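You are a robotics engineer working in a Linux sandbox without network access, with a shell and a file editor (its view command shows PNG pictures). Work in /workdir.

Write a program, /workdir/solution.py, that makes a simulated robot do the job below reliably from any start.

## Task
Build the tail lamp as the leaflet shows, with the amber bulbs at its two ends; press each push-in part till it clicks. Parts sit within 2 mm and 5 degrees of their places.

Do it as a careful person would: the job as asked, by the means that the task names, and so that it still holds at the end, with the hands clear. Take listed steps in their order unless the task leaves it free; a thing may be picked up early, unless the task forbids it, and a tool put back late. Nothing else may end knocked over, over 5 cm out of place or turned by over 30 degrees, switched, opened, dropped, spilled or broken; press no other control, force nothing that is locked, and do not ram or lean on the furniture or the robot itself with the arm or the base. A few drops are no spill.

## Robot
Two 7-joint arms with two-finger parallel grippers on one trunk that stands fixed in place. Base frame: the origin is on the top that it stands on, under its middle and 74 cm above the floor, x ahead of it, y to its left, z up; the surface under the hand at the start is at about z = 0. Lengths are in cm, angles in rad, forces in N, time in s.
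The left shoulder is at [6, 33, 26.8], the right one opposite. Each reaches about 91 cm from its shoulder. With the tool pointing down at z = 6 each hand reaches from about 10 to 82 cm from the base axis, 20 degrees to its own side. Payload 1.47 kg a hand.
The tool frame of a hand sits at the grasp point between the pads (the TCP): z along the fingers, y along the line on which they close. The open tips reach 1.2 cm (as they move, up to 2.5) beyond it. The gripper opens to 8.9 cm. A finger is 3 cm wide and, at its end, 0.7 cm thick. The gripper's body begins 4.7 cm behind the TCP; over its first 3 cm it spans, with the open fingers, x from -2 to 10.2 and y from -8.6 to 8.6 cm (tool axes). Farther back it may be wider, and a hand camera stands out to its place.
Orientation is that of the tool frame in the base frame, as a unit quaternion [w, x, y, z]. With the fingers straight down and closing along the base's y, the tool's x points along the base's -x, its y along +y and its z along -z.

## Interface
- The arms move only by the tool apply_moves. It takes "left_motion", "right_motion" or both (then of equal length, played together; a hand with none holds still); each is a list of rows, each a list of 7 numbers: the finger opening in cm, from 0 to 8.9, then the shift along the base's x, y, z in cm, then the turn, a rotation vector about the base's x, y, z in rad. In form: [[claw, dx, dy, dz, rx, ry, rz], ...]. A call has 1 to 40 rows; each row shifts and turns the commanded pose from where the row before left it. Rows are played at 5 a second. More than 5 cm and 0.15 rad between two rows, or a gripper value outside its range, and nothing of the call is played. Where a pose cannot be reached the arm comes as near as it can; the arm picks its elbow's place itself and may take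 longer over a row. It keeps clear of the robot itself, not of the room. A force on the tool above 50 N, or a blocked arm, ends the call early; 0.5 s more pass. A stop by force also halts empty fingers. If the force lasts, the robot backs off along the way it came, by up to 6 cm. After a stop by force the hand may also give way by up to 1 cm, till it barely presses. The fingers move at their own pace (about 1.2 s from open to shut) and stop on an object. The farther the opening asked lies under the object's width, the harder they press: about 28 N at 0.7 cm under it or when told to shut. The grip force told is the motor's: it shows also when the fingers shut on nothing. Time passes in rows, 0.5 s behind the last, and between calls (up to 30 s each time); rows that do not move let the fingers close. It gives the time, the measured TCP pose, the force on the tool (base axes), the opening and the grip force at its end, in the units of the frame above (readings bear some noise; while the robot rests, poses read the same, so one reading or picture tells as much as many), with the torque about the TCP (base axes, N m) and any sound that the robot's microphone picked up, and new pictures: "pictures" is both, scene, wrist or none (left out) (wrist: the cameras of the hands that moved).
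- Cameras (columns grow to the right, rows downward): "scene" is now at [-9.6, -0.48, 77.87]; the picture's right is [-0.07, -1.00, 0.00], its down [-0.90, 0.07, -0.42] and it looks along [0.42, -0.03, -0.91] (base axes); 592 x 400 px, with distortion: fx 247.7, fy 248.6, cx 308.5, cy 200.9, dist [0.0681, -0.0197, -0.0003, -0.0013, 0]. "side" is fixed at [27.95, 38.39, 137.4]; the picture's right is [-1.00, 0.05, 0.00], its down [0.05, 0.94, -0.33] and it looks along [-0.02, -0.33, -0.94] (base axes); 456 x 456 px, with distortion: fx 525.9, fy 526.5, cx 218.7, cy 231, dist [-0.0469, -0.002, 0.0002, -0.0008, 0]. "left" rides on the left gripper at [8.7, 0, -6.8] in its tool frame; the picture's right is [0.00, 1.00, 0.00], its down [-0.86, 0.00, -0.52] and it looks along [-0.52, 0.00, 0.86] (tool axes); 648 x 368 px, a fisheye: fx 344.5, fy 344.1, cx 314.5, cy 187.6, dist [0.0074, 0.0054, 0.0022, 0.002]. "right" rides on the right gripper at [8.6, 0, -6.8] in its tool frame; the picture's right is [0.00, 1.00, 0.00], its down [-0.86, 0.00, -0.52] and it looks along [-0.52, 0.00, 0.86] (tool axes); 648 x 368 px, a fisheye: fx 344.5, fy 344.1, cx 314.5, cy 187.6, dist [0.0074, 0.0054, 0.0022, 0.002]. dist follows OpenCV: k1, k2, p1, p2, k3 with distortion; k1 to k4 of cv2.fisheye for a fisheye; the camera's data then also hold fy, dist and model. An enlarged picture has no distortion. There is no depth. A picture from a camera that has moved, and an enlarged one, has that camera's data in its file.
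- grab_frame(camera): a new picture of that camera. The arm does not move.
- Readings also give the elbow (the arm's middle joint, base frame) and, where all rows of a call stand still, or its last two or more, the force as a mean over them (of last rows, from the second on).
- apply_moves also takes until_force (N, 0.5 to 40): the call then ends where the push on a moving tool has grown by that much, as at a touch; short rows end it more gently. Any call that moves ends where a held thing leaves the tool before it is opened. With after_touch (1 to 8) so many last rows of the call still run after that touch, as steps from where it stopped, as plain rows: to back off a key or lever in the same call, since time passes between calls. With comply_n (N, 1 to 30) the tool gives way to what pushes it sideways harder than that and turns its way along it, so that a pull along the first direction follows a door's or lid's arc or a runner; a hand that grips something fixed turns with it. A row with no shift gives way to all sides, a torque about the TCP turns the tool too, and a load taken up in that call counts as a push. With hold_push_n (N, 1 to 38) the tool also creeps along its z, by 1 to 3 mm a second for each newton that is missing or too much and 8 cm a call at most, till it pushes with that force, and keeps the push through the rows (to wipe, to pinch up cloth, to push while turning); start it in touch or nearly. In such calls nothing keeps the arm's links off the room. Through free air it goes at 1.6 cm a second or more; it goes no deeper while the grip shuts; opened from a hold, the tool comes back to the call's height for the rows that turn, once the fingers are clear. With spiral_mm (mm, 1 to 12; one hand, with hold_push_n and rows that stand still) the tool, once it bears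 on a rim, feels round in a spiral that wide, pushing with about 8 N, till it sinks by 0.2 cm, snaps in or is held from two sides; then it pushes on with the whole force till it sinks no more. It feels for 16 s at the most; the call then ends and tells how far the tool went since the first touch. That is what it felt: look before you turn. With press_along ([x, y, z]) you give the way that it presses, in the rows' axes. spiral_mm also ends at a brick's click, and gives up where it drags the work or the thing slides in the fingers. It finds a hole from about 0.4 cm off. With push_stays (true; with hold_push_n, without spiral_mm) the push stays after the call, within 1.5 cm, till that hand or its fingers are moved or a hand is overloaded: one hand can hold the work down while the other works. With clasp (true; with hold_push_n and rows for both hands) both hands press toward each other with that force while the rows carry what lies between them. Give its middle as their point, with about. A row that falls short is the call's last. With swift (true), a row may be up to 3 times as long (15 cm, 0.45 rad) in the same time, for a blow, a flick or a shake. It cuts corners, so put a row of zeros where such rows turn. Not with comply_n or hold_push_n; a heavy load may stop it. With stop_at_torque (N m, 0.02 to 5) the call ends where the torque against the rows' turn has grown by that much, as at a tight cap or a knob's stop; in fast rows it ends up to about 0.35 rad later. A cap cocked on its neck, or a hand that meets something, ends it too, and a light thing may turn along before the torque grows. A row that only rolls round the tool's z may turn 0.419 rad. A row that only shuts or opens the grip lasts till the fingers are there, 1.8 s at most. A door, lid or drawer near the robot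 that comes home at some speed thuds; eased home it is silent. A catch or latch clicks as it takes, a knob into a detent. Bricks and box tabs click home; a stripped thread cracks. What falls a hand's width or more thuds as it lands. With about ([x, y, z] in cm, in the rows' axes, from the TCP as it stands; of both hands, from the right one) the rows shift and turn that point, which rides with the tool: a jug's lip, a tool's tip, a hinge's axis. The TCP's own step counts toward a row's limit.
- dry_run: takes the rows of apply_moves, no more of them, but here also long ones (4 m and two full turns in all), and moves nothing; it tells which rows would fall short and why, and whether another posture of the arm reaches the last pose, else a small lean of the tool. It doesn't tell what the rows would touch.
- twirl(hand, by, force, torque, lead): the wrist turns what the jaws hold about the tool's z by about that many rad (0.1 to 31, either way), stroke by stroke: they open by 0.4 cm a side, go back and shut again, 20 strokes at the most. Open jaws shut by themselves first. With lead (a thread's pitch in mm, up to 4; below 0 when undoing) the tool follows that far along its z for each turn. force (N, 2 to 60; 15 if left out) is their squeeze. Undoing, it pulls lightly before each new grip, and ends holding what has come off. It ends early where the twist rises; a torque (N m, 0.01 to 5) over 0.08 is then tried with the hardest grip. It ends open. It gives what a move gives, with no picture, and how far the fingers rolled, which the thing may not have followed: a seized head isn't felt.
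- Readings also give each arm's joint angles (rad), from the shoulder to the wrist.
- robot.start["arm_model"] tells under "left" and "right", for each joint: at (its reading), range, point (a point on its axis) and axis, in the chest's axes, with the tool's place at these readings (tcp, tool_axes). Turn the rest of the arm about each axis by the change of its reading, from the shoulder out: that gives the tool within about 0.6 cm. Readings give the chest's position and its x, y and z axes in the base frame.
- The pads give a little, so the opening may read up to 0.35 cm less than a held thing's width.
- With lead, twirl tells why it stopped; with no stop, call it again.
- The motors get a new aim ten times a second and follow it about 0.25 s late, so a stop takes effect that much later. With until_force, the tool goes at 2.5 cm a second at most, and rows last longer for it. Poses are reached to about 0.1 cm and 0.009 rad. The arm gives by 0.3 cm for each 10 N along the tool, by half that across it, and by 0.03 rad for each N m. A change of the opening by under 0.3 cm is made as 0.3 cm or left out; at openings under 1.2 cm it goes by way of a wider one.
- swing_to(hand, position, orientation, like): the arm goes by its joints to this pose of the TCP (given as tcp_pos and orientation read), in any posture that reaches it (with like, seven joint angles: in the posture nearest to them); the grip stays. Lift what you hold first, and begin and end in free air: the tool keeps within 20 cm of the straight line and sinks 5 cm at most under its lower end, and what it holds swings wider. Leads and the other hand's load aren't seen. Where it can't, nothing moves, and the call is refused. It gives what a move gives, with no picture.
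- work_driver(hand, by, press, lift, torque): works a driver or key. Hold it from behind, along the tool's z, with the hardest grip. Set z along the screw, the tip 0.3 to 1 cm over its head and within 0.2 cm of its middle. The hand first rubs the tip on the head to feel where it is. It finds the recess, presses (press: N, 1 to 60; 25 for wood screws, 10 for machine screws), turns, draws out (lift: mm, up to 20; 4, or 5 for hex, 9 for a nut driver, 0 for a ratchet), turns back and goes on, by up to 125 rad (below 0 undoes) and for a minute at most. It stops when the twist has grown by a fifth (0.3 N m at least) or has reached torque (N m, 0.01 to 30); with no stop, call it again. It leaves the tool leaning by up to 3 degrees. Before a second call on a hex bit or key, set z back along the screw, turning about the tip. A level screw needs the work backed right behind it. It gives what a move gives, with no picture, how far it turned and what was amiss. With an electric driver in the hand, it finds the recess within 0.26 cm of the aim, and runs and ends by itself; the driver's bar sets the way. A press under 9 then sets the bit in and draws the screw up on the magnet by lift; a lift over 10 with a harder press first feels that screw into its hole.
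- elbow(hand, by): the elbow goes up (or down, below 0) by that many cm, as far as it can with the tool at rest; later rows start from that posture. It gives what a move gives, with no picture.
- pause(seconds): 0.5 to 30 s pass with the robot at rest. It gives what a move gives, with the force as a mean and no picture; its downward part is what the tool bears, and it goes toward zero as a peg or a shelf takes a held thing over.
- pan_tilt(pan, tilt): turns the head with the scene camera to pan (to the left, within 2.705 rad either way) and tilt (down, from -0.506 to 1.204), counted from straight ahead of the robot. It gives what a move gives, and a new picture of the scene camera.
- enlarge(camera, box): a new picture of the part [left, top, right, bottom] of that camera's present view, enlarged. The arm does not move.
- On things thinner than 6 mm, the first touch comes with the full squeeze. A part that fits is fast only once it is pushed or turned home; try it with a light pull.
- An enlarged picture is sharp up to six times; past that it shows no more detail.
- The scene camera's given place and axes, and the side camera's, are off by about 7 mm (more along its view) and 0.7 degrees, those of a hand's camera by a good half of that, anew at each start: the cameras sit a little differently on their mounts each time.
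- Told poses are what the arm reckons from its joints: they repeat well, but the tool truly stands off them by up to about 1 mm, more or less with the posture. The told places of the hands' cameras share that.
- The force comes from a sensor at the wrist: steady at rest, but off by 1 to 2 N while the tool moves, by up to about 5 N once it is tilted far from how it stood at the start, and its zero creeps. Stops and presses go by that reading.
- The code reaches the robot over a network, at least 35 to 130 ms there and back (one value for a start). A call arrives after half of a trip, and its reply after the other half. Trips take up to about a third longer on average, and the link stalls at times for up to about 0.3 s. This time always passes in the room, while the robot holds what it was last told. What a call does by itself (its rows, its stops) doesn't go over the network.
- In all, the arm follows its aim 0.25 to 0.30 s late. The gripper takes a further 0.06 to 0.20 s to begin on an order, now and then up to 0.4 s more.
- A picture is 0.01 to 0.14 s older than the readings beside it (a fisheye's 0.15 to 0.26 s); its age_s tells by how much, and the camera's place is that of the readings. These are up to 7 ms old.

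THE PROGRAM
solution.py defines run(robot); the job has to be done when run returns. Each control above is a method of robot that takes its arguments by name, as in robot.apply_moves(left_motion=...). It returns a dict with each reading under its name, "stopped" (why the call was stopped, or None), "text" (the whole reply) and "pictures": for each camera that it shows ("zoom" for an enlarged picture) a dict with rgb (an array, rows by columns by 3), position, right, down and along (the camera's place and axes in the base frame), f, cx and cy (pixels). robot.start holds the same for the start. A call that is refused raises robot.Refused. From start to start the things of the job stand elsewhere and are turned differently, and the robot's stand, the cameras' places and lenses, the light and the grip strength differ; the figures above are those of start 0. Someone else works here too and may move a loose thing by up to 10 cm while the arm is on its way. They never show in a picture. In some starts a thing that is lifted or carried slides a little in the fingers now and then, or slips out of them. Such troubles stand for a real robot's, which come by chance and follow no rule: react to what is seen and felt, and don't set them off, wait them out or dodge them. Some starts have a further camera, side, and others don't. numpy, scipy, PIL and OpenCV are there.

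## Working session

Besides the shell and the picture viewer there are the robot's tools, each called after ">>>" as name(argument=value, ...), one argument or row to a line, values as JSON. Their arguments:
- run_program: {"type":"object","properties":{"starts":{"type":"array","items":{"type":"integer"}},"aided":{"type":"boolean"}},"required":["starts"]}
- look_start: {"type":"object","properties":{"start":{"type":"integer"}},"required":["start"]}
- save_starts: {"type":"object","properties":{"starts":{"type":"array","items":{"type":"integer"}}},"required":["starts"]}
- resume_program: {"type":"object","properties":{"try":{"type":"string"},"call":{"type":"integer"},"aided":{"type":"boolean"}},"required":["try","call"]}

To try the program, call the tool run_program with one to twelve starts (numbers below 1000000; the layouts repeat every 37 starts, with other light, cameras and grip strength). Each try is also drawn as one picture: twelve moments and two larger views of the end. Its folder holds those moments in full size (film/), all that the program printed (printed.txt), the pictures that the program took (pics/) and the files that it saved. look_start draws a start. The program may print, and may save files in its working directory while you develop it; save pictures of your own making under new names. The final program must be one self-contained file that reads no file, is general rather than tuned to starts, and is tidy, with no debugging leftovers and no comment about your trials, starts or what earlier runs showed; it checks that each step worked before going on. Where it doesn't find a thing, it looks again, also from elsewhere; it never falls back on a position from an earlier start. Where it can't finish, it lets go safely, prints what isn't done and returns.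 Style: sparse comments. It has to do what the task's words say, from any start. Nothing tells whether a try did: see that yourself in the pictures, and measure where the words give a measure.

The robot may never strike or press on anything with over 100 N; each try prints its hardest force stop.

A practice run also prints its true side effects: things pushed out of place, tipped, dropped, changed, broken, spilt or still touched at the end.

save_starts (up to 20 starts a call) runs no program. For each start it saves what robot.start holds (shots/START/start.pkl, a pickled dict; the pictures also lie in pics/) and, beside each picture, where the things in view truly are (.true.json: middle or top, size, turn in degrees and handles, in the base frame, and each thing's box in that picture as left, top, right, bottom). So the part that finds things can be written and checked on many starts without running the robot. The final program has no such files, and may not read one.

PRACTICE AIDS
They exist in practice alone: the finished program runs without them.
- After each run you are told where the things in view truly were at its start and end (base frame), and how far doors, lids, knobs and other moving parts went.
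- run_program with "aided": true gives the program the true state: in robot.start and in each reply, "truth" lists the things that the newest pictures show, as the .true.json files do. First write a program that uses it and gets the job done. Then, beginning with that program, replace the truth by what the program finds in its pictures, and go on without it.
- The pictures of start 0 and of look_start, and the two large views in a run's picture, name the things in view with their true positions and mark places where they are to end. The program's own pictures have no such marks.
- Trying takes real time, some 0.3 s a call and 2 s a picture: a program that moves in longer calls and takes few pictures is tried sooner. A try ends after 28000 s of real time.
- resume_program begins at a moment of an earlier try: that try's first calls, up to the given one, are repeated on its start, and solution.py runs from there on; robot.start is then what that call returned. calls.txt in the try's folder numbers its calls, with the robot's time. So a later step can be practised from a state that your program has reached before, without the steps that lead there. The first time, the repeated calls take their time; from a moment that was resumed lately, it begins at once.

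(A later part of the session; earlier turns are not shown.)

```bash
cd /workdir && cat src/a_geom.py src/b_kin.py
```

```text
"""Builds the tail lamp: finds every part by fitting its shape to the pictures, then fits them in the leaflet's order."""
import copy
import re
from functools import cache
from itertools import chain, product

import cv2
import numpy as np
from scipy.spatial import ConvexHull
from scipy.spatial.transform import Rotation

X, Y, Z = np.eye(3)
TAU = 2 * np.pi
REST = np.zeros(6)


# ---------------------------------------------------------------- geometry (cm, rad; poses are 4 x 4)

def turn(vector):
    return cv2.Rodrigues(np.asarray(vector, float))[0]


def rotvec(R):
    return Rotation.from_matrix(R).as_rotvec()


def pose(position=(0, 0, 0), R=None):
    T = np.eye(4)
    T[:3, 3] = position
    if R is not None:
        T[:3, :3] = R
    return T


def inv(T):
    return pose(-T[:3, :3].T @ T[:3, 3], T[:3, :3].T)


def move(T, points):
    return np.asarray(points, float) @ T[:3, :3].T + T[:3, 3]


def shifted(T, by):
    return pose(T[:3, 3] + by, T[:3, :3])


def nudged(T, step):
    return T @ pose(step[:3], turn(step[3:]))


def difference(A, B):
    D = inv(A) @ B
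    return np.r_[D[:3, 3], rotvec(D[:3, :3])]


def norm(v):
    return np.linalg.norm(v, axis=-1)


def unit(v):
    return v / np.maximum(norm(v), 1e-9)[..., None]


def wrap(angle, period=TAU):
    return (angle + period / 2) % period - period / 2


def heading(T):
    return np.arctan2(T[1, 0], T[0, 0])


def tilt(T):
    return np.arccos(np.clip(T[2, 2], -1, 1))


def flat_on_table(T):
    return pose(T[:3, 3] * (1, 1, 0), turn(Z * heading(T)))


def ring(r, z, x=0.0, y=0.0, n=48):
    a = np.arange(n) * TAU / n
    return np.c_[x + r * np.cos(a), y + r * np.sin(a), np.full(n, z)]


def lathe(*profile, x=0.0, y=0.0, n=48):
    return np.vstack([ring(r, z, x, y, n) for r, z in profile])


def oblong(hx, hy, z, x=0.0, y=0.0, r=0.0):
    a = np.linspace(0, TAU / 4, 6 if r else 1)
    corners = [np.c_[sx * (hx - r) + r * np.cos(a + k * TAU / 4), sy * (hy - r) + r * np.sin(a + k * TAU / 4)]
               for k, (sx, sy) in enumerate(((1, 1), (-1, 1), (-1, -1), (1, -1)))]
    flat = np.vstack(corners) + (x, y)
    return np.c_[flat, np.full(len(flat), z)]


def block(hx, hy, z0, z1, x=0.0, y=0.0, r=0.0):
    return np.vstack([oblong(hx, hy, z0, x, y, r), oblong(hx, hy, z1, x, y, r)])


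def wire(corners, radius):
    cube = block(radius, radius, -radius, radius)
    return [np.vstack([cube + a, cube + b]) for a, b in zip(corners, corners[1:])]


def along(corners, step):
    """Evenly spaced points on a closed polyline, with the line's direction at each."""
    line = np.vstack([corners, corners[:1]])
    legs = np.diff(line, axis=0)
    ends = np.r_[0, np.cumsum(norm(legs))]
    n = max(2, int(ends[-1] / step))
    at = (np.arange(n) + 0.5) * ends[-1] / n
    k = np.searchsorted(ends, at) - 1
    ways = unit(legs[k])
    return line[k] + ways * (at - ends[k])[:, None], ways


class Solid:
    """A convex piece of a shape."""

    def __init__(self, corners, drawn=True):
        hull = ConvexHull(corners)
        self.corners, self.drawn = corners[hull.vertices], drawn
        self.planes = np.unique(hull.equations.round(5), axis=0)
        self.middle = self.corners.mean(0)
        self.radius = norm(self.corners - self.middle).max()

    def silhouette(self, eye):
        ahead = unit(self.middle - eye)
        side = unit(np.cross(ahead, (0.13, 0.27, 0.95) if abs(ahead[2]) < 0.8 else X))
        seen = (self.corners - eye) @ np.c_[side, np.cross(ahead, side), ahead]
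        flat = (1000 * seen[:, :2] / np.maximum(seen[:, 2:], 0.1)).astype(np.float32)
        return self.corners[cv2.convexHull(flat, returnPoints=False)[:, 0]]

    def hides(self, eye, points, margin=-0.015):
        rays = points - eye
        out = norm(np.cross(unit(rays), self.middle - eye)) < self.radius + abs(margin)
        if out.any():
            room = margin - self.planes[:, :3] @ eye - self.planes[:, 3]
            rate = rays[out] @ self.planes[:, :3].T
            t = room / np.where(np.abs(rate) < 1e-9, 1e-9, rate)
            first = np.where(rate < -1e-9, t, 0).max(1)
            out[out] = first < np.minimum(np.where(rate > -1e-9, t, 1).min(1), 1)
        return out

    def depth(self, points):
        return -(points @ self.planes[:, :3].T + self.planes[:, 3]).max(1)


class Shape:
    """Convex solids, whose silhouettes show as edges, and further closed curves that do.

    Hidden solids only cover what lies behind them; the first `clear` solids cover nothing."""

    def __init__(self, solids, curves=(), hidden=(), clear=0):
        self.solids = [Solid(s) for s in solids] + [Solid(s, False) for s in hidden]
        self.opaque = self.solids[clear:]
        self.curves = list(curves)
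        self.corners = np.vstack([s.corners for s in self.solids])
        self.middle = (self.corners.min(0) + self.corners.max(0)) / 2
        self.radius = norm(self.corners - self.middle).max()

    def edges(self, eye, step, outline=False):
        """Points on the edges seen from eye, and their directions; with outline, only those against the background."""
        lines = [along(s.silhouette(eye), step) for s in self.solids if s.drawn]
        lines += [] if outline else [along(c, step) for c in self.curves]
        points, ways = (np.vstack(x) for x in zip(*lines))
        seen = np.ones(len(points), bool)
        for s in self.opaque:
            seen &= ~s.hides(eye, 2 * points - eye if outline and s.drawn else points)
        return points[seen], ways[seen]


# ---------------------------------------------------------------- the arms and the room

SHOULDER = {"left": np.array([6, 33, 26.8]), "right": np.array([6, -33, 26.8])}
SIGNS = {"left": np.array([-1, 1, -1, 1, -1, 1, -1.0]), "right": np.ones(7)}
UPPER, FORE, WRIST, HAND = np.array([[5.25, 0, 29.3], [-7.75, 0, 34.25], [-7.6, 0, 9.7], [0, 0, 14.98]])
LOWEST = np.array([-2.1, -1.4, -2.1, 0.1, -2.0, -0.4, -3.05])
HIGHEST = np.array([2.1, 1.7, 2.1, 3.02, 2.0, 2.45, 3.05])
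WAITING = np.array([0, -0.6, 0, 1.6, 0, 2.14, 0])
REACHING = np.array([0, -0.1, 0, 1.8, 0, 1.44, 0])
FLANGE = np.diag([-1.0, -1, 1])
DOWN = np.diag([-1.0, 1, -1])
CAMERA = pose((8.66, 0, -6.78), turn(Y * -0.544) @ turn(Z * TAU / 4))
OPEN = 8.9
# Balls that cover an arm: link, place on it, radius toward the walls, radius toward the table and the other arm.
BALLS = np.array([
    (0, 0, 0, 10, 10.5, 5), (0, 0, 0, 20, 10, 5), (0, 5.25, 0, 29.3, 12, 8),
    (1, -7.75, 0, 8, 11, 7), (1, -7.75, 0, 17, 7.5, 5), (1, -7.75, 0, 26, 8, 5),
    (2, 0, 0, 0, 9, 6), (2, -7.6, 0, 0, 7, 5), (2, -7.6, 0, 7, 4.5, 4.2),
    (3, 0, 0, -13, 4.5, 4.2), (3, 0, 2.2, -8.5, 3.8, 3.6), (3, 0, -2.2, -8.5, 3.8, 3.6),
    (3, 0, 6, -4.5, 2.6, 2.2), (3, 0, -6, -4.5, 2.6, 2.2), (3, -4, 0, -8.8, 2.6, 2.4), (3, -4, 0, -11.2, 2.6, 2.4),
    (3, 9.3, 0, -7.8, 2.6, 2.4), (3, 5.8, 0, -10.7, 2, 1.8)])
LINK = BALLS[:, 0].astype(int)
# Balls by which the robot keeps clear of itself: on the wrist and hand (link, place, radius), and fixed (place, radius).
GUARD = np.array([
    (2, 0, 0, 0, 5), (2, -7.6, 0, 0, 5), (2, -7.6, 0, 7, 4.2), (3, 0, 0, -13, 4.2), (3, 0, 0, -9, 3.9), (3, -2.1, 0, -10, 3.8),
    (3, 0, 5.7, -5.8, 1.3), (3, 0, -5.7, -5.8, 1.3), (3, 8.6, 0, -8.4, 2.2), (3, 5.8, 0, -10.7, 1.8)])
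FEET = np.array([(7.65, 33, 5.8, 7.8), (7.65, -33, 5.8, 7.8), (0.5, 0, 3.75, 5.7)])
BODY = np.vstack([FEET, [(x, y, z, r) for y in (33, -33) for x, z, r in ((7.1, 15, 6.4), (6, 21, 6.5), (6, 27, 8.3))]])


def spin(axis, angles):
    c, s = np.cos(angles), np.sin(angles)
    R = np.zeros(np.shape(angles) + (3, 3))
    i, j = (axis + 1) % 3, (axis + 2) % 3
    R[..., axis, axis], R[..., i, i], R[..., j, j], R[..., j, i], R[..., i, j] = 1, c, c, s, -s
    return R


def links(side, q):
    """Origins and axes of the upper arm, forearm, wrist and tool for each row of joint angles."""
    q = np.atleast_2d(q) * SIGNS[side]
    upper = spin(2, q[:, 0]) @ spin(1, q[:, 1]) @ spin(2, q[:, 2])
    fore = upper @ spin(1, q[:, 3])
    wrist = fore @ spin(2, q[:, 4]) @ spin(1, q[:, 5])
    tool = wrist @ spin(2, q[:, 6]) @ FLANGE
    steps = np.stack([0 * upper[:, 0] + SHOULDER[side], upper @ UPPER, fore @ FORE, wrist @ WRIST + tool @ HAND], 1)
    return steps.cumsum(1), np.stack([upper, fore, wrist, tool], 1)


def balls(frames, table=BALLS):
    (origins, axes), link = frames, table[:, 0].astype(int)
    return origins[:, link] + np.einsum("nbij,bj->nbi", axes[:, link], table[:, 1:4])


def gap_to_robot(points, radius):
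    x, y, z = np.moveaxis(points, -1, 0)
    trunk = np.hypot(x + 0.12 * z, y) - np.where(z > 62, 9, 3.3)
    return np.minimum(trunk, (norm(points[..., None, :] - BODY[:, :3]) - BODY[:, 3]).min(-1)) - radius


def uphill(places):
    """The way up from these places, for each cm of height: it leans away from the robot's bulging feet."""
    out = (places[..., None, :] - FEET[:, :3]) * (1, 1, 0)
    return Z + (unit(out) * np.clip((FEET[:, 3] + 3.7 - norm(out)) / 7, 0, 0.5)[..., None]).sum(-2)


def postures(side, T, n=120):
    """All joint angles that put the tool at T, one family for each angle of the last joint."""
    q7 = np.linspace(-2.95, 2.95, n)
    wrist = T[:3, :3] @ FLANGE @ spin(2, -q7)
    reach = T[:3, 3] - T[:3, :3] @ HAND - wrist @ WRIST - SHOULDER[side]
    bend = ((reach ** 2).sum(1) - UPPER @ UPPER - FORE @ FORE) / (2 * norm(UPPER) * norm(FORE))
    q4 = np.arccos(np.clip(bend, -1, 1)) + np.arctan2(UPPER[0], UPPER[2]) - np.arctan2(FORE[0], FORE[2])
    in_fore, in_wrist = spin(1, -q4) @ UPPER + FORE, np.einsum("nji,nj->ni", wrist, reach)
    sine = -in_wrist[:, 1] / np.minimum(in_fore[:, 0], -1e-6)
    valid = (np.abs(bend) < 1) & (np.abs(sine) < 1)
    found = []
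    for q5 in (np.arcsin(np.clip(sine, -1, 1)), wrap(np.pi - np.arcsin(np.clip(sine, -1, 1)))):
        q6 = wrap(np.arctan2(in_fore[:, 0] * np.cos(q5), in_fore[:, 2]) - np.arctan2(in_wrist[:, 0], in_wrist[:, 2]))
        R = wrist @ spin(1, -q6) @ spin(2, -q5) @ spin(1, -q4)
        for s in (1, -1):
            shoulder = (np.arctan2(s * R[:, 1, 2], s * R[:, 0, 2]), s * np.arccos(np.clip(R[:, 2, 2], -1, 1)),
                        np.arctan2(s * R[:, 2, 1], -s * R[:, 2, 0]))
            found.append(np.stack([*shoulder, q4, q5, q6, q7], 1)[valid])
    q = np.vstack(found) * SIGNS[side]
    return q[((q > LOWEST + 0.06) & (q < HIGHEST - 0.06)).all(1)]


class Room:
    """What the arms must keep off: the table, two walls and the leaflet."""

    def __init__(self):
        self.right, self.back, self.left = -52.0, 66.0, 54.0
        self.leaflet, self.half = pose((49, 5, 0)), 35.0

    def gap(self, points, radius):
        x, y, z = np.moveaxis(points, -1, 0)
        behind, aside, _ = np.moveaxis(move(inv(self.leaflet), points), -1, 0)
        outside = np.stack([z * 0.515 - behind * 0.857, np.abs(aside) - self.half, z - 26])
        leaflet = np.where(outside.max(0) > 0, norm(np.moveaxis(np.maximum(outside, 0), 0, -1)), outside.max(0))
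        shelf = np.maximum(self.left + 2 - y, z - 16)
        return np.min([y - self.right, self.back - x, leaflet, shelf, z], axis=0) - radius
```

```bash
cd /workdir && cat src/e_arm.py
```

```text
# ---------------------------------------------------------------- moving

class Trouble(Exception):
    """A step did not go as planned; it may be tried again. Round the place, if one is given, things are not as they were seen."""

    def __init__(self, text, place=None):
        super().__init__(text)
        self.place = None if place is None else place * (1, 1, 0) + Z


class NoWay(Trouble):
    """The arm cannot get to a posture from where it is."""


def steps(a, b, step, most):
    whole = np.r_[b[:3, 3] - a[:3, 3], rotvec(b[:3, :3] @ a[:3, :3].T)]
    n = int(np.clip(np.ceil(max(norm(whole[:3]) / step, norm(whole[3:]) / 0.1)), 1, most))
    return [whole / n] * n


class Arm:
    def __init__(self, cell, side):
        self.cell, self.side = cell, side
        self.claw = OPEN
        self.mount = np.eye(4)
        self.offset, self.told = np.zeros(3), np.eye(4)
        self.white = np.zeros(3)
        self.part, self.span = None, 0.0
        self.bent = np.zeros(3)
        self.goal, self.shunned = None, []

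    def read(self, name):
        return np.array(self.cell.state[f"{self.side}_{name}"], float)

    @property
    def joints(self):
        return self.read("joint angles")

    @property
    def width(self):
        return float(self.read("gripper_width"))

    @property
    def squeezing(self):
        return self.read("grip_force") > 1.2

    @property
    def tool(self):
        w, x, y, z = self.read("orientation")
        return pose(self.read("tcp_pos") + self.offset, Rotation.from_quat([x, y, z, w]).as_matrix())

    @property
    def aim(self):
        """The pose from which the next rows count."""
        told = shifted(self.told, self.offset)
        error = difference(told, self.tool)
        return told if norm(error[:3]) < 0.16 and norm(error[3:]) < 0.03 else self.tool

    @property
    def other(self):
        return next(arm for arm in self.cell.arms.values() if arm is not self)

    @property
    def tips(self):
        """The outermost points of the fingers and of what they hold."""
        tips = oblong(1.6, self.claw / 2 + 1.2, 2.5)
        if self.part:
            corners = self.part.kind.shape.corners
            tips = np.vstack([tips, move(self.part.pose, block(*corners.max(0)[:2], 0, corners[:, 2].max()))])
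        return tips

    def above(self, T, more=0.0):
        """The pose over T at which the hand may travel."""
        return shifted(T, uphill(T[:3, 3]) * max(self.cell.floor + 0.6 + more - move(T, self.tips)[:, 2].min(), 0))

    def gaps(self, q, travel=False, beside=WAITING):
        """For each posture, its gaps to the room, the things on the table, the robot and the other arm; the fingers count only as they travel."""
        room, floor, frames, sizes = self.cell.room, self.cell.floor, links(self.side, q), BALLS[:, 5]
        places, guards = balls(frames), balls(frames, GUARD)
        under = floor if travel else self.cell.skyline(places, sizes) * (LINK < 3)
        to_head = np.hypot(places[:, LINK < 2, 0] + 4, places[:, LINK < 2, 1]) - 14
        to_shoulder = norm(guards - SHOULDER[self.other.side] * (1, 0.85, 0.925)) - 9
        to_robot = np.minimum(gap_to_robot(guards, 0), to_shoulder) - GUARD[:, 4] - 0.6 * travel
        to_other = norm(places[:, :, None] - balls(links(self.other.side, beside))[0]) - sizes[:, None] - sizes - 2 - travel
        gaps = [room.gap(places, BALLS[:, 4]), places[..., 2] - sizes - under, to_head, to_robot, to_other.min(2)]
        if travel:
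            tips = balls(frames, np.insert(self.tips, 0, 3, axis=1))
            gaps += [room.gap(tips, 1.0), gap_to_robot(tips, 0), tips[..., 2] - floor]
        return np.stack([gap.min(1) for gap in gaps], 1)

    def strain(self, q, margin):
        """How awkward each posture is: near a joint's end, elbow low, wrist twisted, or near something."""
        ends = np.minimum(q - LOWEST, HIGHEST - q)
        elbow = links(self.side, q)[0][:, 1, 2]
        twisted = np.maximum(np.abs(q[:, [0, 2, 4]]) - 1.0, 0).sum(1)
        gap = np.minimum(self.gaps(q).min(1), 3)
        barred = (gap < margin) | (ends.min(1) < 0.04 * margin)
        return 8 * np.maximum(0.3 - ends, 0).sum(1) + 0.15 * np.maximum(45 - elbow, 0) + twisted + 0.5 * (3 - gap) + 99 * barred

    def posture(self, *poses, margin=0.0):
        """The best posture at the first pose from which the arm can slide on through the others, and its cost."""
        q = postures(self.side, poses[0])
        if not len(q):
            return None, np.inf
        cost, before = self.strain(q, margin), q
        for T in poses[1:]:
            after = postures(self.side, T)
            if not len(after):
                return None, np.inf
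            steps = norm((before[:, None] - after) * (0.5, 1, 0.5, 1, 1, 1, 1))
            nearest = steps.argmin(1)
            cost = np.maximum(cost, self.strain(after, margin)[nearest]) + 8 * np.maximum(steps.min(1) - 0.35, 0)
            before = after[nearest]
        best = (cost + 0.35 * norm((q - self.joints) * (1, 1, 1, 1, 1, 1, 0.3))).argmin()
        return (q[best], cost[best]) if cost[best] < 50 else (None, np.inf)

    def leg(self, a, b, least):
        """Stops on the straight way between two postures, so close that the tool keeps near its line; None if that way is not free."""
        t = np.linspace(0, 1, int(8 + 7 * np.abs(b - a).max()))[:, None]
        q = a + (b - a) * t
        if (self.gaps(q, True, self.other.joints) < least).any():
            return None
        tcp = links(self.side, q)[0][:, 3]
        if norm(tcp - tcp[0] - (tcp[-1] - tcp[0]) * t).max() < 16 and tcp[:, 2].min() > min(tcp[0, 2], tcp[-1, 2]) - 3.5:
            return [b]
        return [a + (b - a) * k / 3 for k in (1, 2, 3)]

    def lifted(self, q, height):
        """A posture near q with the tool at least that high."""
        for _ in range(3):
            z = links(self.side, q + np.vstack([np.zeros(7), 0.01 * np.eye(7)]))[0][:, 3, 2]
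            slope = (z[1:] - z[0]) / 0.01
            q = np.clip(q + slope * max(height - z[0], 0) / (slope @ slope), LOWEST, HIGHEST - 0.06)
        return q

    def detours(self, start, goal):
        """Lists of stops between two postures: lifted, and drawn ever more toward a raised posture."""
        height = links(self.side, [start, goal])[0][:, 3, 2].min() + 5
        for pull, shares, raised in product((0, 0.1, 0.2, 0.35, 0.6, 1), ((0.5,), (0.2, 0.5, 0.8), (0, 0.5, 1)), (REACHING, WAITING)):
            yield [self.lifted(q + pull * (raised - q) * (np.arange(7) < 6), height) for q in start + np.outer(shares, goal - start)]

    def explore(self, start, goal, least):
        """Stops of a free way, found by growing a tree of short steps from each end."""
        trees = [[start]], [[goal]]
        for k in range(1500):
            own, other = trees[k % 2], trees[1 - k % 2]
            target = self.cell.random.uniform(LOWEST + 0.06, HIGHEST - 0.06)
            path = own[norm(np.array([p[-1] for p in own]) - target).argmin()]
            q = path[-1] + (target - path[-1]) * min(self.cell.random.uniform(0.2, 1.2) / norm(target - path[-1]), 1)
            if self.leg(path[-1], q, least):
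                own.append(path + [q])
                rest = other[norm(np.array([p[-1] for p in other]) - q).argmin()]
                if self.leg(q, rest[-1], least):
                    yield (own[-1] + rest[::-1])[::1 - 2 * (k % 2)][1:-1]

    def route(self, goal):
        """A free way to the goal, with as few stops as may be."""
        start = self.joints
        least = np.minimum(self.gaps([start, goal], True, self.other.joints).min(0) - 0.2, 0.3)
        for stops in chain([[]], self.detours(start, goal), self.explore(start, goal, least)):
            stops = [start, *stops, goal]
            if all(self.leg(a, b, least) for a, b in zip(stops, stops[1:])):
                for k in range(len(stops) - 2, 0, -1):
                    if self.leg(stops[k - 1], stops[k + 1], least):
                        stops.pop(k)
                return [q for a, b in zip(stops, stops[1:]) for q in self.leg(a, b, least)]
        raise NoWay("there is no free way for the arm")

    def swing(self, q):
        """Goes to a posture. A stretch that the robot refuses is halved, and a short one is done in rows."""
        if q is None:
            raise Trouble("a pose is out of reach")
        stops, refusals = self.route(q), 0
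        while stops:
            origins, axes = links(self.side, stops[0])
            T = pose(origins[0, 3], axes[0, 3])
            x, y, z, w = Rotation.from_matrix(T[:3, :3]).as_quat().tolist()
            try:
                self.cell.call("swing_to", hand=self.side, position=(T[:3, 3] - self.offset).tolist(),
                               orientation=[w, x, y, z], like=stops[0].tolist())
                self.told = shifted(T, -self.offset)
            except self.cell.robot.Refused:
                refusals += 1
                if refusals > 16:
                    raise NoWay("the arm found no way") from None
                if np.abs(stops[0] - self.joints).max() > 0.3:
                    stops.insert(0, (stops[0] + self.joints) / 2)
                    continue
                self.rows(steps(self.aim, T, 1.5, 20) + [REST])
            if self.cell.state["stopped"]:
                raise Trouble(f"the arm stopped: {self.cell.state['stopped']}")
            stops.pop(0)
            astray = norm(links(self.side, self.joints)[0] - origins).max() > 6 and (stops or self.gaps(self.joints).min() < 0)
            if astray or norm((self.tool - T)[:3, 3]) > 1.5:
                raise NoWay("the arm did not get where it should")

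    def motion(self, rows):
        return {f"{self.side}_motion": [[float(self.claw), *map(float, row)] for row in rows]}

    def rows(self, rows, **options):
        aim, whole = self.aim, np.sum(rows, axis=0)
        self.told = pose(aim[:3, 3] + whole[:3] - self.offset, turn(whole[3:]) @ aim[:3, :3])
        return self.cell.call("apply_moves", **self.motion(rows), **options)

    def hover(self, T, way=Z, slow=0.0):
        """Goes to the height for travel over the way to T."""
        self.goal = T
        self.rise()
        choices = (self.posture(self.above(shifted(T, way * slow), more), T)[0] for more in (0, 1.5, 3))
        self.swing(next((q for q in choices if q is not None), None))

    def descend(self, T, slow, way=Z, pace=0.15):
        """Comes down to T, over the last stretch slowly and against that way; tells how far short of T it met something."""
        start = shifted(T, way * slow)
        over = shifted(start, uphill(start[:3, 3]) * max(self.aim[2, 3] - start[2, 3], 0))
        rows = steps(self.aim, over, 0.5, 3) + steps(over, start, 0.5, 15) + [REST] + steps(start, T, pace, 20) + [REST]
        if "meet the robot" in self.cell.robot.dry_run(**self.motion(rows))["text"]:
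            raise Trouble("the hand would meet the robot")
        stopped = self.rows(rows, until_force=3.5)["stopped"]
        short = (self.tool - T)[:3, 3]
        if not stopped and norm(short) > 0.35:
            raise Trouble("the arm falls short")
        if short @ way > slow + 0.3:
            raise Trouble("the hand met something on its way down", T[:3, 3])
        return short @ way if stopped else 0.0

    def push(self, force, **options):
        """Presses downward, and tells whether it kept that up. The arm stays bent by the push till it rises."""
        stages = (0.55 * force, force) if force > 25 else (force,)
        stopped = any(self.rows([REST] * 7, hold_push_n=stage, press_along=[0, 0, -1], **options)["stopped"] for stage in stages)
        inward = unit((SHOULDER[self.side] - self.tool[:3, 3]) * (1, 1, 0))
        self.bent = np.zeros(3) if stopped else -0.048 * force * Z + 0.024 * max(force - 5, 0) * inward * ("comply_n" in options)
        return not stopped

    def grip(self, opening):
        if abs(opening - self.claw) > 0.05:
            self.claw = float(np.clip(opening, 0, OPEN))
            self.rows([REST] * 2)

    def release(self, by=0.6):
        part, self.part = self.part, None
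        self.grip(self.span + by)
        return Part(part.kind, self.tool @ part.pose)

    def rise(self):
        height = self.above(self.aim)[2, 3] - self.aim[2, 3]
        if height > 0.3:
            up, bent, self.bent = uphill(self.aim[:3, 3]), self.bent, np.zeros(3)
            slow = [np.r_[0.25 * up - bent * (k == 0), 0, 0, 0] for k in range(4)]
            self.rows(slow + steps(pose(), pose(up * max(height - 1, 0)), 1.5, 30) + [REST])

    def park(self):
        if np.abs(self.joints - WAITING)[:6].max() > 0.15:
            self.rise()
            self.swing(np.r_[WAITING[:6], np.clip(self.joints[6], -2.5, 2.5)])
```

```bash
cd /workdir && cat src/f_plan.py
```

```text
# ---------------------------------------------------------------- heights over the table, and grasps that keep clear of them

STEP, CORNER, CELLS = 0.15, np.array([0.0, -69.0]), (900, 500)
PLAN = np.stack(np.meshgrid(np.arange(CELLS[1]), np.arange(CELLS[0])), -1) * STEP + CORNER
TRAY_TOP = 0.9


def cell_of(points):
    return (np.asarray(points)[..., :2] - CORNER) / STEP


def patch_of(low, high):
    (i0, j0), (i1, j1) = np.clip([cell_of(low), cell_of(high) + 2], 0, CELLS[::-1]).astype(int)
    return np.s_[j0:j1, i0:i1], PLAN[j0:j1, i0:i1]


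def widened(heights, by):
    return cv2.dilate(heights, cv2.getStructuringElement(cv2.MORPH_ELLIPSE, (2 * round(by / STEP) + 1,) * 2))


def carve(relief, views, middle, half):
    """Enters the trays and their wooden holders: what no view sees past."""
    patch, flat = patch_of(middle[:2] - half, middle[:2] + half)
    heights, viewers, below = 0, 0, None
    for z, top in ((0.75, TRAY_TOP), (1.5, 1.8), (1.9, 2.1), (2.6, 2.9)):
        solid, count = np.ones(flat.shape[:2]), 0
        for view in views:
            pixels = view.project(np.dstack([flat, np.full(flat.shape[:2], z)]))
            image = 1 - view.map(green) if top == TRAY_TOP else np.maximum(view.map(wood), ramp(view.map(light), 4.0, 3.7))
            seen = view.sees(pixels)
            solid, count = np.minimum(solid, np.where(seen, sample(image, pixels), 1)), count + seen
        solid = cv2.morphologyEx(((solid > 0.5) & (count > 1)).astype(np.uint8), cv2.MORPH_OPEN, np.ones((3, 3)))
        if z > 2:  # The holders are flat-topped, so one that tapers here ends lower down.
            labels = cv2.connectedComponents(below)[1]
            solid *= (np.bincount(labels.ravel(), solid.ravel()) > 0.62 * np.bincount(labels.ravel()))[labels]
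        heights, viewers, below = np.maximum(heights, top * solid), count if top == TRAY_TOP else viewers, solid
    relief[patch] = np.where(viewers > 2, heights, np.maximum(relief[patch], heights))


def stamp(heights, things):
    for shape, T in things:
        for solid in shape.solids:
            corners, planes = move(T, solid.corners), solid.planes @ inv(T)
            patch, flat = patch_of(corners.min(0), corners.max(0))
            up = planes[:, 2] > -1e-3
            levels = -(flat @ planes[:, :2].T + planes[:, 3]) / np.where(up, np.maximum(planes[:, 2], 1e-3), planes[:, 2])
            top, bottom = levels[..., up].min(-1), levels[..., ~up].max(-1)
            heights[patch] = np.maximum(heights[patch], np.where(top >= bottom, top, 0))
    return heights


@cache
def finger_points(opening):
    edge = [(0.4, 0), (1.1, 0), (1.45, 0.15), (1.6, 0.5), (1.6, 1.2), (1.6, 2), (1.6, 3)]
    points = [(x, y, back) for x, back in edge for y in (0, 0.7)] + [(0.8, 1.25, back) for back in (0.7, 1.5, 2.4)]
    points += [(1.9, 0.3, 3.1), (1.9, 1.3, 3.1), (1.9, 2.2, 3.1), (0.5, 2.2, 3.1), (1.9, 3, 4.2), (0.5, 3, 4.2)]
    return np.array([(sx * x, sy * (opening / 2 + y), fingertip(opening) - back) for x, y, back in points for sx in (-1, 1) for sy in (-1, 1)])


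PALM = BALLS[LINK == 3]
PALM = (PALM[:, None, 1:4] + PALM[:, None, 5:] * unit(np.mgrid[-1:2, -1:2, -1:2].reshape(3, -1).T)).reshape(-1, 3)


def way_out(tools):
    """The steepest way up along the pads."""
    up, across = uphill(tools[..., :3, 3]), tools[..., :3, 1]
    return unit(up - across * (up * across).sum(-1, keepdims=True))


def gap_of_hand(tools, opening):
    fingers = [(0, s * (opening / 2 + out), fingertip(opening) - back, 1.0) for s in (-1, 1) for out, back in ((-0.2, 0.9), (0.05, 1.9))]
    hand = np.vstack([fingers, GUARD[GUARD[:, 0] == 3, 1:]])
    return gap_to_robot(placed(tools, hand[:, :3]), hand[:, 3]).min(1)


def placed(tools, points):
    return points @ tools[:, :3, :3].transpose(0, 2, 1) + tools[:, None, :3, 3]


class Terrain:
    def __init__(self, heights):
        self.heights = heights
        self.near, self.wide, self.far = (widened(heights, by) for by in (0.15, 0.45, 1.2))

    def cost(self, tools, *openings):
        """For each tool pose and the way to it: nothing where the hand is well clear, a little where it is close, infinite where it touches."""
        flat, cost = tools.reshape(-1, 4, 4), np.full(tools.shape[:-2], np.inf)
        left = np.flatnonzero((flat[:, 2, 2] < -0.33) & (np.abs(flat[:, 2, 1]) < 0.65))
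        fingers = np.vstack([finger_points(opening) for opening in openings])
        ends = fingers[fingers[:, 2] > fingers[:, 2].max() - 0.6]
        for points, heights, need in ((ends[::3], self.near, 0.14), (fingers, self.near, 0.14), (PALM, self.far, 0.5)):
            left = left[self.gap(flat[left], points, heights) > need]
        for back in (0, 1.2, 2.6):
            backed = poses(flat[left, :3, :3], flat[left, :3, 3] + back * way_out(flat[left]))
            left = left[(self.gap(backed, ends, self.near) > 0.14) & (gap_of_hand(backed, max(openings)) > 0)]
        cost.flat[left] = (0.5 * ramp(self.gap(flat[left], fingers, self.wide), 0.35, 0) + 1.5 * flat[left, 2, 1] ** 2
                           + 3 * ramp(gap_of_hand(flat[left], max(openings)), 0.35, 0))
        return cost

    @staticmethod
    def gap(tools, points, heights):
        places = placed(tools, points)
        return (places[..., 2] - sample(heights, cell_of(places))).min(1)

    def space(self, room, level=0.1):
        """For each cell, how far the table is free all round it above that level."""
        x, y = np.moveaxis(PLAN, -1, 0)
        bare = (self.heights < level) & (x > 1) & (x < room.back - 3) & (y > room.right + 3) & (y < room.left - 2)
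        return cv2.distanceTransform(bare.astype(np.uint8), cv2.DIST_L2, 5) * STEP

    def spots(self, room, side, near, need, count):
        """Middles of open stretches of the table that this arm reaches well."""
        space = self.space(room)
        radius = norm(PLAN - SHOULDER[side][:2])
        liking = np.minimum(space, need + 2) - 0.06 * norm(PLAN - near[:2]) - 0.4 * np.maximum(np.abs(radius - 40) - 14, 0)
        liking -= 3 * np.maximum(need - space, 0) + 0.3 * np.maximum(np.abs(PLAN[..., 0] - 36) - 12, 0)
        found = []
        for _ in range(count):
            k = np.unravel_index(liking.argmax(), liking.shape)
            found.append(np.r_[PLAN[k], 0])
            liking[norm(PLAN - PLAN[k]) < 7] = -np.inf
        return found


def poses(R, position=(0, 0, 0)):
    T = np.zeros(R.shape[:-2] + (4, 4))
    T[..., :3, :3], T[..., :3, 3], T[..., 3, 3] = R, position, 1
    return T


def about_z(n, start=0.0):
    return poses(spin(2, start + np.arange(n) * TAU / n))


def depth_in_pad(points, tip):
    corner = np.stack([np.abs(points[..., 0]) - 1.0, points[..., 2] - tip + 0.5], -1)
    return 0.5 - norm(np.maximum(corner, 0)) - np.minimum(corner.max(-1), 0)


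def hold_depth(part, opening):
    """How far the pads reach over the part that they hold."""
    kind = part.kind
    half = np.zeros(2) if kind.round else kind.half
    body = np.array(list(product(*np.linspace(np.r_[-half, kind.low], np.r_[half, kind.top], 9).T)))
    return depth_in_pad(move(part.pose, body), fingertip(opening)).max()


def grasps(part, pitches, makeshift):
    """For each pair of faces: their turns about the part's axis, their distance, and poses of the tool on them, the firmest first.

    A makeshift grasp takes a lying part between its ends, and one that stands on its head by the head."""
    kind, headlong = part.kind, tilt(part.pose) > 2.6
    by_stem, endwise = kind.stem and headlong and not makeshift, makeshift and not headlong
    half, low, top = kind.stem if by_stem else (kind.half, kind.low, kind.top)
    if kind.round:
        turns = about_z(24, np.arctan2(part.pose[2, 1], part.pose[2, 0]))
        faces = [(turns, 2 * half[0], pose(Z * (low + top) / 2), 0.0, (top - low) / 2)]
    else:
        faces = [(about_z(2, k * TAU / 4), 2 * half[1 - k], pose(Z * (low + top) / 2), half[k], (top - low) / 2) for k in (0, 1) if half[1 - k] < 3.8]
    if endwise:
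        faces = [(turns, kind.height, pose(Z * kind.height / 2, turn(X * s * TAU / 4)), kind.end, kind.end) for s in (-1, 1)]
        pitches = np.array([-0.5, 0, 0.5]) + TAU / 4
    for turns, width, middle, across, long in faces:
        depths = (0.3, 0.4, 0.5, 0.6, 0.72, 0.85, 1.0, 1.15, 1.3, 1.5) if kind.round else (1.0, 1.4, 1.8, 2.2, 2.8, 3.4)
        depths = [depth for depth in depths if by_stem or depth >= kind.bite]
        pitch, depth, aside = (a.ravel() for a in np.meshgrid(pitches, depths, np.arange(-1.6, 1.7, 0.2)))
        tip, R = fingertip(width), DOWN @ spin(1, pitch)
        beyond = depth - long * np.abs(np.cos(pitch)) - across * np.abs(np.sin(pitch))
        origin = -np.einsum("nij,nj->ni", R, np.c_[aside, 0 * aside, tip - beyond])
        face = np.array([(x, 0, z) for x in np.unique(np.linspace(-across, across, 15)) for z in np.linspace(-long, long, 15)])
        firm = ramp(depth_in_pad((face - origin[:, None]) @ R, tip), 0, 0.3).mean(1) * 2 * long * max(across, 1)
        if by_stem or kind is COLLAR and tilt(part.pose) < 0.3:  # Under the fingers is the head, or a holder that the head hides.
            bar = Z * (long if by_stem else -long - 0.06) + np.outer(np.linspace(-1, 1, 15), 1.1 * X)
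            firm *= depth_in_pad((bar - origin[:, None]) @ R, tip).max(1) < 0
        cost = 0.6 / (firm + 0.1) + 0.25 * aside ** 2 + 1.5 * np.minimum(wrap(pitch - kind.pitch) ** 2, 1) * (not endwise)
        order = np.argsort(cost)
        order = order[firm[order] > 0.12 + 0.18 * endwise]
        yield turns, width, middle @ poses(R[order], origin[order]), cost[order]


def resting(kind, spot, slope):
    """Poses in which the part lies on the spot at that slope, its y level."""
    found = []
    for R in [turn(Y * s) for s in {slope, -slope}]:
        corners = (kind.shape.corners - kind.shape.middle) @ R.T
        found.append(pose(spot - Z * corners[:, 2].min()) @ about_z(12) @ pose(-R @ kind.shape.middle, R))
    return np.concatenate(found)


class Planner:
    """Chooses tool poses for one arm that are clear of the terrain and within its reach."""

    def __init__(self, arm, terrain):
        self.arm, self.terrain, self.known = arm, terrain, {}

    def reach(self, T):
        key = (*np.round(T[:3, 3]), *np.round(T[:3, :3].ravel(), 2))
            errors = [difference(T, other) for other in self.arm.shunned]
            shunned = sum(np.exp(-(norm(e[:3]) / 2.5) ** 2 - (norm(e[3:]) / 0.5) ** 2) for e in errors)
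            over = self.arm.above(shifted(T, 2.5 * way_out(T)), 1.0)
            self.known[key] = 0.08 * self.arm.posture(over, T, margin=0.6)[1] + 1.5 * shunned

    def taking(self, tools, width):
        key = hash(tools.tobytes())
            self.known[key] = self.terrain.cost(tools, width, width + 0.7) + 0.8 * np.arccos(np.clip(-tools[..., 2, 2], -1, 1)) ** 2

    def place(self, tools, width, extra=0.0):
        """The cost and the number of the best of these tool poses, or None."""
        costs, best = self.terrain.cost(tools, width, width + 0.6) + extra, (np.inf, None)
        for k in np.argsort(costs):
            if costs[k] >= best[0]:
                break
            best = min(best, (costs[k] + self.reach(tools[k]), k), key=lambda b: b[0])
        return best if np.isfinite(best[0]) else None

    def carry(self, part, ends, pitches, keyed=False, makeshift=False):
        """A grasp that serves where the part lies and at one of the ends: the tool's pose in the part's frame, the width, the end."""
        plans = []
        for turns, width, styles, costs in grasps(part, pitches, makeshift):
            goals = ends @ turns if keyed else ends
            for first in range(0, len(styles), 60):
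                chunk = styles[first:first + 60]
                picks = (part.pose @ turns)[:, None] @ chunk
                taking = self.taking(picks, width)
                usable = np.flatnonzero(np.isfinite(taking).any(0))
                if not len(usable):
                    continue
                puts = goals[:, None] @ chunk[usable]
                putting = self.terrain.cost(puts, width, width + 0.6)
                total = taking[:, usable, None].transpose(1, 0, 2) + putting.T[:, None] + costs[first + usable, None, None]
                if keyed:
                    total[:, np.subtract.outer(*[np.arange(len(turns))] * 2) % (len(turns) // 2) > 0] = np.inf
                plan, finite = (np.inf,), np.argwhere(np.isfinite(total))
                for s, a, b in finite[np.argsort(total[np.isfinite(total)])]:
                    if total[s, a, b] + 0.2 >= plan[0]:
                        break
                    cost = total[s, a, b] + self.reach(picks[a, usable[s]])
                    if cost < plan[0] and cost + self.reach(puts[b, s]) < plan[0]:
                        plan = (cost + self.reach(puts[b, s]), turns[a] @ chunk[usable[s]], width, goals[b] @ inv(turns[a]))
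                if len(plan) > 1:
                    plans.append(plan)
                if plans and min(p[0] for p in plans) < costs[min(first + 60, len(costs) - 1)] + 1.2:
                    break
        return min(plans, key=lambda p: p[0], default=None)

    def direct(self, part, seat):
        """A grasp with which the part goes straight to its seat: all the way in if that can be, else far enough to be let go."""
        kind, plans = part.kind, []
        ends = seat if kind.marks else seat @ about_z(24)
        slant = min(kind.slant + 10 * max(part.tries - 3, 0), 50)
        for short, penalty in ((-0.2, 0), (0.25 * kind.depth, 0.6)):
            plan = self.carry(part, pose(Z * short) @ ends, np.radians(np.arange(-slant, slant + 1, 10)), bool(kind.marks))
            if plan:
                plans.append((plan[0] + penalty, *plan[1:]))
        return min(plans, key=lambda p: p[0], default=None)

    def escapes(self, part):
        """The steps by which a part can slide toward the open, each with the room that it gains."""
        corners = move(part.pose, part.kind.shape.corners)
        space = np.minimum(self.terrain.space(self.arm.cell.room, corners[:, 2].min() + 0.35), 4)
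        for way in ring(1, 0, n=24):
            path = np.outer(np.arange(0, 3.1, 0.25), way)
            places = corners + path[:, None]
            sunk = np.maximum(sample(self.terrain.heights, cell_of(places)) - places[..., 2] - 0.2, 0).mean(1)
            gains = np.minimum(sample(space, cell_of(places)), gap_to_robot(places + 3 * Z, 0)).mean(1) - 20 * np.maximum.accumulate(sunk)
            k = 3 + gains[3:].argmax()
            yield path[k], gains[k] - gains[0] + self.arm.cell.random.uniform(0, 0.2)

    def shove(self, part, start):
        """Where the shut fingers are set, beside a part or on it, and the step that takes it toward the open. start has the part on it."""
        corners, choices = move(part.pose, part.kind.shape.corners), []
        crest = corners[corners[:, 2] > part.top - 0.04].mean(0)
        foot = np.r_[part.middle[:2], corners[:, 2].min() + 0.3]
        for step, gain in self.escapes(part):
            way = unit(step)
            for quarter, lean in product(about_z(4)[:, :3, :3], [0 * Z, *ring(0.35, 0, n=8), *ring(0.62, 0, n=8)]):
                R = turn(lean) @ quarter @ np.c_[way, np.cross(Z, way), Z] @ DOWN
                tips = finger_points(0) @ R.T
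                lowest = np.r_[tips[tips[:, 2] < tips[:, 2].min() + 0.2, :2].mean(0), tips[:, 2].min()]
                choices.append((pose(crest - lowest, R), way * min(norm(step), 2), 0.8 + 2 * norm(lean) - 2 * gain, True))
                ahead = (foot + tips - lowest)[:, None] - corners[::3]
                meeting = (np.abs(ahead @ np.cross(Z, way)) < 0.45) & (ahead[..., 2] < 0)
                if meeting.any():
                    behind = foot - way * ((ahead[meeting] @ way).max() + 0.5)
                    choices.append((pose(behind - lowest, R), step + 0.6 * way, norm(lean) - 2 * gain, False))
        tools, pushes, costs, on_top = map(np.array, zip(*choices))
        costs += sum(self.terrain.cost(poses(tools[:, :3, :3], tools[:, :3, 3] + share * pushes), 0) for share in (0.3, 0.65, 1))
        plan = self.place(tools, 0, costs + np.where(on_top, 0, start.cost(tools, 0)) + 4)
        return plan and (plan[0], tools[plan[1]], pushes[plan[1]], on_top[plan[1]])

    def viewpoints(self, target, distance, count, aim=Z, slant=0.0):
        """Postures from which the hand's camera has the target in the direction aim, from as many sides as may be."""
        arm, choices = self.arm, []
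        inward = unit(min((place - target for place in SHOULDER.values()), key=norm) * (1, 1, 0))
        for lean, bearing in ((0, 0), (0.3, 0), (-0.3, 0), (0.55, 0), (0.4, 1.3), (0.4, -1.3)):
            for R in about_z(12):
                camera = turn(turn(Z * bearing) @ np.cross(inward, Z) * lean) @ R[:3, :3] @ DOWN @ turn(Y * -slant) @ CAMERA[:3, :3]
                way = camera @ aim
                if way[2] < -0.35:
                    T = pose(target - distance * way, camera) @ inv(CAMERA)
                    T = shifted(T, way / way[2] * (arm.above(T, 0.4)[2, 3] - T[2, 3]))
                    sight = target - np.outer(np.linspace(2, 14, 25), way)
                    blind = (sample(self.terrain.heights, cell_of(sight)) > sight[:, 2]).any()
                    choices.append([T, way, 0.3 * abs(lean) + 0.4 * blind, None])
        enough = 1.9 * np.arcsin(np.sin(0.54 + slant) * np.sin(np.pi / max(count, 3)))
        chosen = []
        while choices and len(chosen) < count:
            apart = [min([enough] + [np.arccos(min(c[1] @ d[1], 1)) for d in chosen]) - c[2] for c in choices]
            turned = [0 if chosen else 0.05 * norm(rotvec(c[0][:3, :3] @ arm.tool[:3, :3].T)) for c in choices]
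            choice = choices.pop(int(np.argmax(np.subtract(apart, turned))))
            if choice[3] is not None:
                chosen.append(choice)
                continue
            choice[3], cost = arm.posture(choice[0], margin=0.5)
            if choice[3] is not None and arm.gaps(choice[3], True).min() > 0.2:
                choice[2] += 0.03 * cost
                choices.append(choice)
        return sorted((c[3] for c in chosen), key=lambda q: q[6] * -np.sign(arm.joints[6]))
```

```bash
cd /workdir && cat src/g_cell.py
```

```text
# ---------------------------------------------------------------- looking

ZONES = {"left": np.array([33.0, 31, 1]), "right": np.array([33.0, -29, 1])}
ELSEWHERE = [np.array([x, y, 1.0]) for y in (0, 16, -16, 44, -42) for x in (22, 46)]


def spread(side, stands, target):
    """How far apart the directions lie from which the hand's camera sees the target in these postures."""
    if len(stands) < 2:
        return 0
    origins, axes = links(side, np.array(stands))
    ways = unit(origins[:, 3] + axes[:, 3] @ CAMERA[:3, 3] - target)
    return np.linalg.svd(ways - ways.mean(0))[1][:2].sum() / 2


class Cell:
    """The robot, and what it knows of the table."""

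    def __init__(self, robot):
        self.robot, self.state = robot, robot.start
        self.room, self.random = Room(), np.random.default_rng(0)
        self.arms = {side: Arm(self, side) for side in SHOULDER}
        self.housing, self.fixtures = pose(), []
        self.loose, self.fitted, self.phantoms, self.doubtful = [], [], [], []
        self.relief, self.fixed = np.zeros(CELLS, np.float32), np.zeros(CELLS, np.float32)
        self.dropped, self.sounds = {}, []

    def call(self, name, **arguments):
        self.state = {**self.state, "heard": None, "stopped": None, **getattr(self.robot, name)(**arguments)}
        self.sounds += re.findall("snap|click|pop", str(self.state["heard"]))
        for arm in self.arms.values():
            if arm.part and (arm.width < (arm.claw + arm.span) / 2 - 0.05 or not arm.squeezing):
                kind, arm.part = arm.part.kind, None
                self.dropped[kind] = arm.tool[:3, 3] * (1, 1, 0) + Z
                raise Trouble(f"the {kind.name} slipped out", self.dropped[kind])
        return self.state

    @property
    def parts(self):
        return self.loose + [Part(p.kind, self.housing @ p.pose) for p in self.fitted]

    @property
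    def floor(self):
        """The height over which the hands may travel."""
        return 0.7 + max([6.0] + [p.top for p in self.parts])

    def skyline(self, places, sizes):
        """The height of what stands under balls of these sizes."""
        heights = np.full(places.shape[:-1], 4.3)
        for part in self.parts:
            if part.top > 4:
                near = norm((places - part.middle)[..., :2]) < sizes + part.kind.shape.radius
                heights = np.maximum(heights, near * (part.top + 0.3))
        return heights

    def terrain(self, *without):
        things = [(HOUSING, self.housing)] + [p.thing for p in self.parts + self.doubtful if p not in without]
        return Terrain(stamp(np.maximum(self.relief, self.fixed), things))

    @staticmethod
    def use(arm):
        arm.other.park()
        return arm

    def picture(self, arm, target, radius):
        lens = self.robot.start["pictures"][arm.side]
        seen = move(inv(arm.tool @ CAMERA @ arm.mount), target)
        size = np.array(lens["rgb"].shape[1::-1])
        half = np.clip(lens["f"] * radius / norm(seen), size[1] / 12, size[1] / 2)
        middle = np.array([lens["cx"], lens["cy"]]) + lens["f"] * np.arctan2(norm(seen[:2]), seen[2]) * unit(seen[:2])
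        middle = np.clip(middle, half, size - half)
        picture = self.call("enlarge", camera=arm.side, box=np.r_[middle - half, middle + half].tolist())["pictures"]["zoom"]
        arm.offset = arm.offset + picture["position"] - (arm.tool @ CAMERA)[:3, 3]
        fingers = (finger_shape(arm.width), arm.tool)
        return View(picture, arm.mount, arm.white).without([fingers], 0.1 if arm.mount[0, 3] else 0.8).without(self.fixtures, 0.3)

    def arms_for(self, place, side="left"):
        """Both arms, the one on that side of the table first."""
        arm = self.arms[side if abs(place[1]) < 12 else "left" if place[1] > 0 else "right"]
        return arm, arm.other

    def look_round(self, arms, target, distance, count, radius, slant=0.0, without=()):
        """Pictures of a place from several sides, and which of these arms took them."""
        terrain, options = self.terrain(*without), []
        for arm in arms:
            options.append((arm, Planner(arm, terrain).viewpoints(target, distance, count, slant=slant)))
            if spread(arm.side, options[-1][1], target) > 0.42:
                break
        arm, stands = max(options, key=lambda o: spread(o[0].side, o[1], target))
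        self.use(arm).rise()
        if not arm.part:
            arm.grip(OPEN)
        views = []
        for q in stands:
            try:
                arm.swing(q)
            except NoWay:
                continue
            self.call("pause", seconds=0.5)
            views.append(self.picture(arm, target, radius))
        if len(views) < 2:
            raise Trouble("there is no good view of a place")
        return arm, views

    def get_bearings(self):
        """Finds the room and the housing from the head, then sets each hand's camera right against the housing."""
        for arm in sorted(self.arms.values(), key=lambda a: -a.tool[1, 3] * SHOULDER[a.side][1]):
            arm.park()
        lens = self.robot.start["pictures"]["scene"]
        middle = View(lens).project(np.array([36.0, 0, 0]))
        size = np.array(lens["rgb"].shape[1::-1])
        boxes = (np.r_[0, 0, size], np.r_[middle - 0.22 * size, middle + 0.22 * size].clip(0, np.r_[size, size]))
        pictures = [self.call("enlarge", camera="scene", box=box.tolist())["pictures"]["zoom"] for box in boxes]
        whole, near = (View(picture, white=balance([View(pictures[1])])) for picture in pictures)
        measure_room(self.room, whole, near)
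        rough = self.housing = spot_housing(near, (33, 0), (17, 17), np.arange(0, TAU, 0.04))
        if rough is None:
            raise Trouble("the housing is not in sight")
        for arm in (self.arms["right"], self.arms["left"]):
            arm.mount, arm.white = np.eye(4), np.zeros(3)
            _, views = self.look_round([arm], move(self.housing, 3 * Z), 29, 4, 99)
            found = calibrate(views, self.housing)
            if found is None:
                raise Trouble("the housing is not where it was")
            arm.white, (arm.mount, self.housing) = balance(views), found
        dx, dy = self.housing[:2, 3] - rough[:2, 3]
        self.room.right, self.room.back = self.room.right + dy, self.room.back + dx
        self.room.leaflet = shifted(self.room.leaflet, (dx - 0.3, dy, 0))
        self.fixtures = fixtures(self.room)
        stamp(self.fixed, self.fixtures)

    def missing(self, kind):
        return len(kind.seats) - sum(p.kind is kind for p in self.parts) - sum(a.part.kind is kind for a in self.arms.values() if a.part)

    def free_places(self, places, kind, known):
        room = self.room
        return [p for p in places if room.gap(p + Z, 0) > 0.5 and gap_to_robot(p, 0.2) > 0 and p[1] < room.left - 1
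                and not any(o.kind is kind and norm(o.middle - p) < 1.5 for o in self.phantoms)
                and not any(s.depth(move(inv(o.pose), p[None]))[0] > -0.2 for o in known for s in o.kind.shape.solids)]

    def survey(self, middle, distance, kinds=LEAFLET_ORDER, over_housing=False):
        """Looks at a stretch of the table: forgets the parts that have gone from it, and finds those that are missing."""
        _, views = self.look_round(self.arms_for(middle), middle, distance, 4, 99)
        bare = [view.without([(HOUSING, self.housing)], 0.3) for view in views]
        for part in list(self.loose):
            if sum(view.sees(view.project(part.middle)) for view in bare) > 2 and settle(bare, part.kind, part.pose, False).score < 0.25:
                self.loose.remove(part)
        half = 0.63 * distance
        for kind in PLAINEST_FIRST:
            n, seen, known = self.missing(kind), views if over_housing else bare, self.parts
            if n > 0 and kind in kinds:
                places = blobs(seen, kind, middle[:2], (half, half), n + 25, 9.0 if over_housing else 4.4)
                found = find(seen, kind, self.free_places(places, kind, known)[:n + 7], known)
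                least = 0.2 + 0.05 * min(sum(part.kind is kind for part in self.phantoms), 3)
                self.loose += [part for part in found[:n] if part.score > least]
                self.doubtful += [part for part in found[n:] if part.score > 0.22 and not over_housing]
        self.doubtful = [part for part in self.doubtful if not any(part.overlaps(other) for other in self.parts)]
        carve(self.relief, [view.without([p.thing for p in self.parts], 0.1) for view in bare], middle, half)

    def search(self, kind):
        """Looks for a part that is missing, first where it was dropped or belongs."""
        first, wanted = self.dropped.pop(kind, ZONES[kind.side]), self.missing(kind)
        places = [(first, 30), (ZONES[kind.side], 40)] + [(p, 32) for p in sorted(ELSEWHERE, key=lambda p: norm(p - first))]
        while self.missing(kind) >= max(wanted, 1):
            if not places:
                self.phantoms.clear()
                raise Trouble(f"a {kind.name} is not in sight")
            middle, distance = places.pop(0)
            self.survey(middle, distance, over_housing=norm(middle - self.housing[:3, 3]) < 26)

    def inspect(self, part):
        """Measures a part, and what stands round it, from close by."""
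        kind, place = part.kind, part.middle
        radius = kind.shape.radius + 4
        arm, views = self.look_round(self.arms_for(place, kind.side), place, 15 + radius, 3, radius, 0.4 * (kind is RELAY), [part])
        others = [p for p in self.parts if p is not part]
        found = find(views, kind, [place], [p for p in others if p.kind is kind or p in self.loose], [part.pose])
        if not found or found[0].score < 0.3:
            places = blobs(views, kind, place[:2], (5, 5), 3, place[2] + 2)
            found = sorted(found + find(views, kind, self.free_places(places, kind, others), others), key=lambda p: -p.score)
        if not found or found[0].score < 0.22:
            self.loose.remove(part)
            self.phantoms.append(part)
            raise Trouble(f"the {kind.name} is not where it was", place)
        part.pose = found[0].pose
        if kind.marks:
            stances = [part] + [settle(views, kind, part.pose @ flip) for flip in kind.flips]
            part.pose = max(stances, key=lambda stance: best_twin(views, stance)).pose
        for other in self.loose:
            if other is not part and norm(other.middle - part.middle) < radius:
                again = settle(views, other.kind, other.pose, False)
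                other.pose = again.pose if again.score > 0.45 else other.pose
        self.doubtful = [p for p in self.doubtful if norm(p.middle - place) > radius + p.kind.shape.radius
                         or not p.overlaps(part) and settle(views, p.kind, p.pose, False).score > 0.4]
        things = [(HOUSING, self.housing)] + [p.thing for p in self.parts]
        carve(self.relief, [view.without(things, 0.08) for view in views], part.middle, radius)
        return arm, views

    def refind_housing(self, arm):
        _, views = self.look_round([arm], move(self.housing, 2 * Z), 36, 3, 99)
        if arm.part:
            views = [view.without([(arm.part.kind.shape, view.told @ inv(CAMERA) @ arm.part.pose)], 0.3) for view in views]
        starts = [self.housing] + [spot_plate(view, self.housing)[1] for view in views]
        T, score = max((refit_housing(views, T, 3 * Z) for T in starts), key=lambda f: f[1])
        if score < 0.2:
            raise Trouble("the housing is not in sight")
        self.housing = flat_on_table(T)
```

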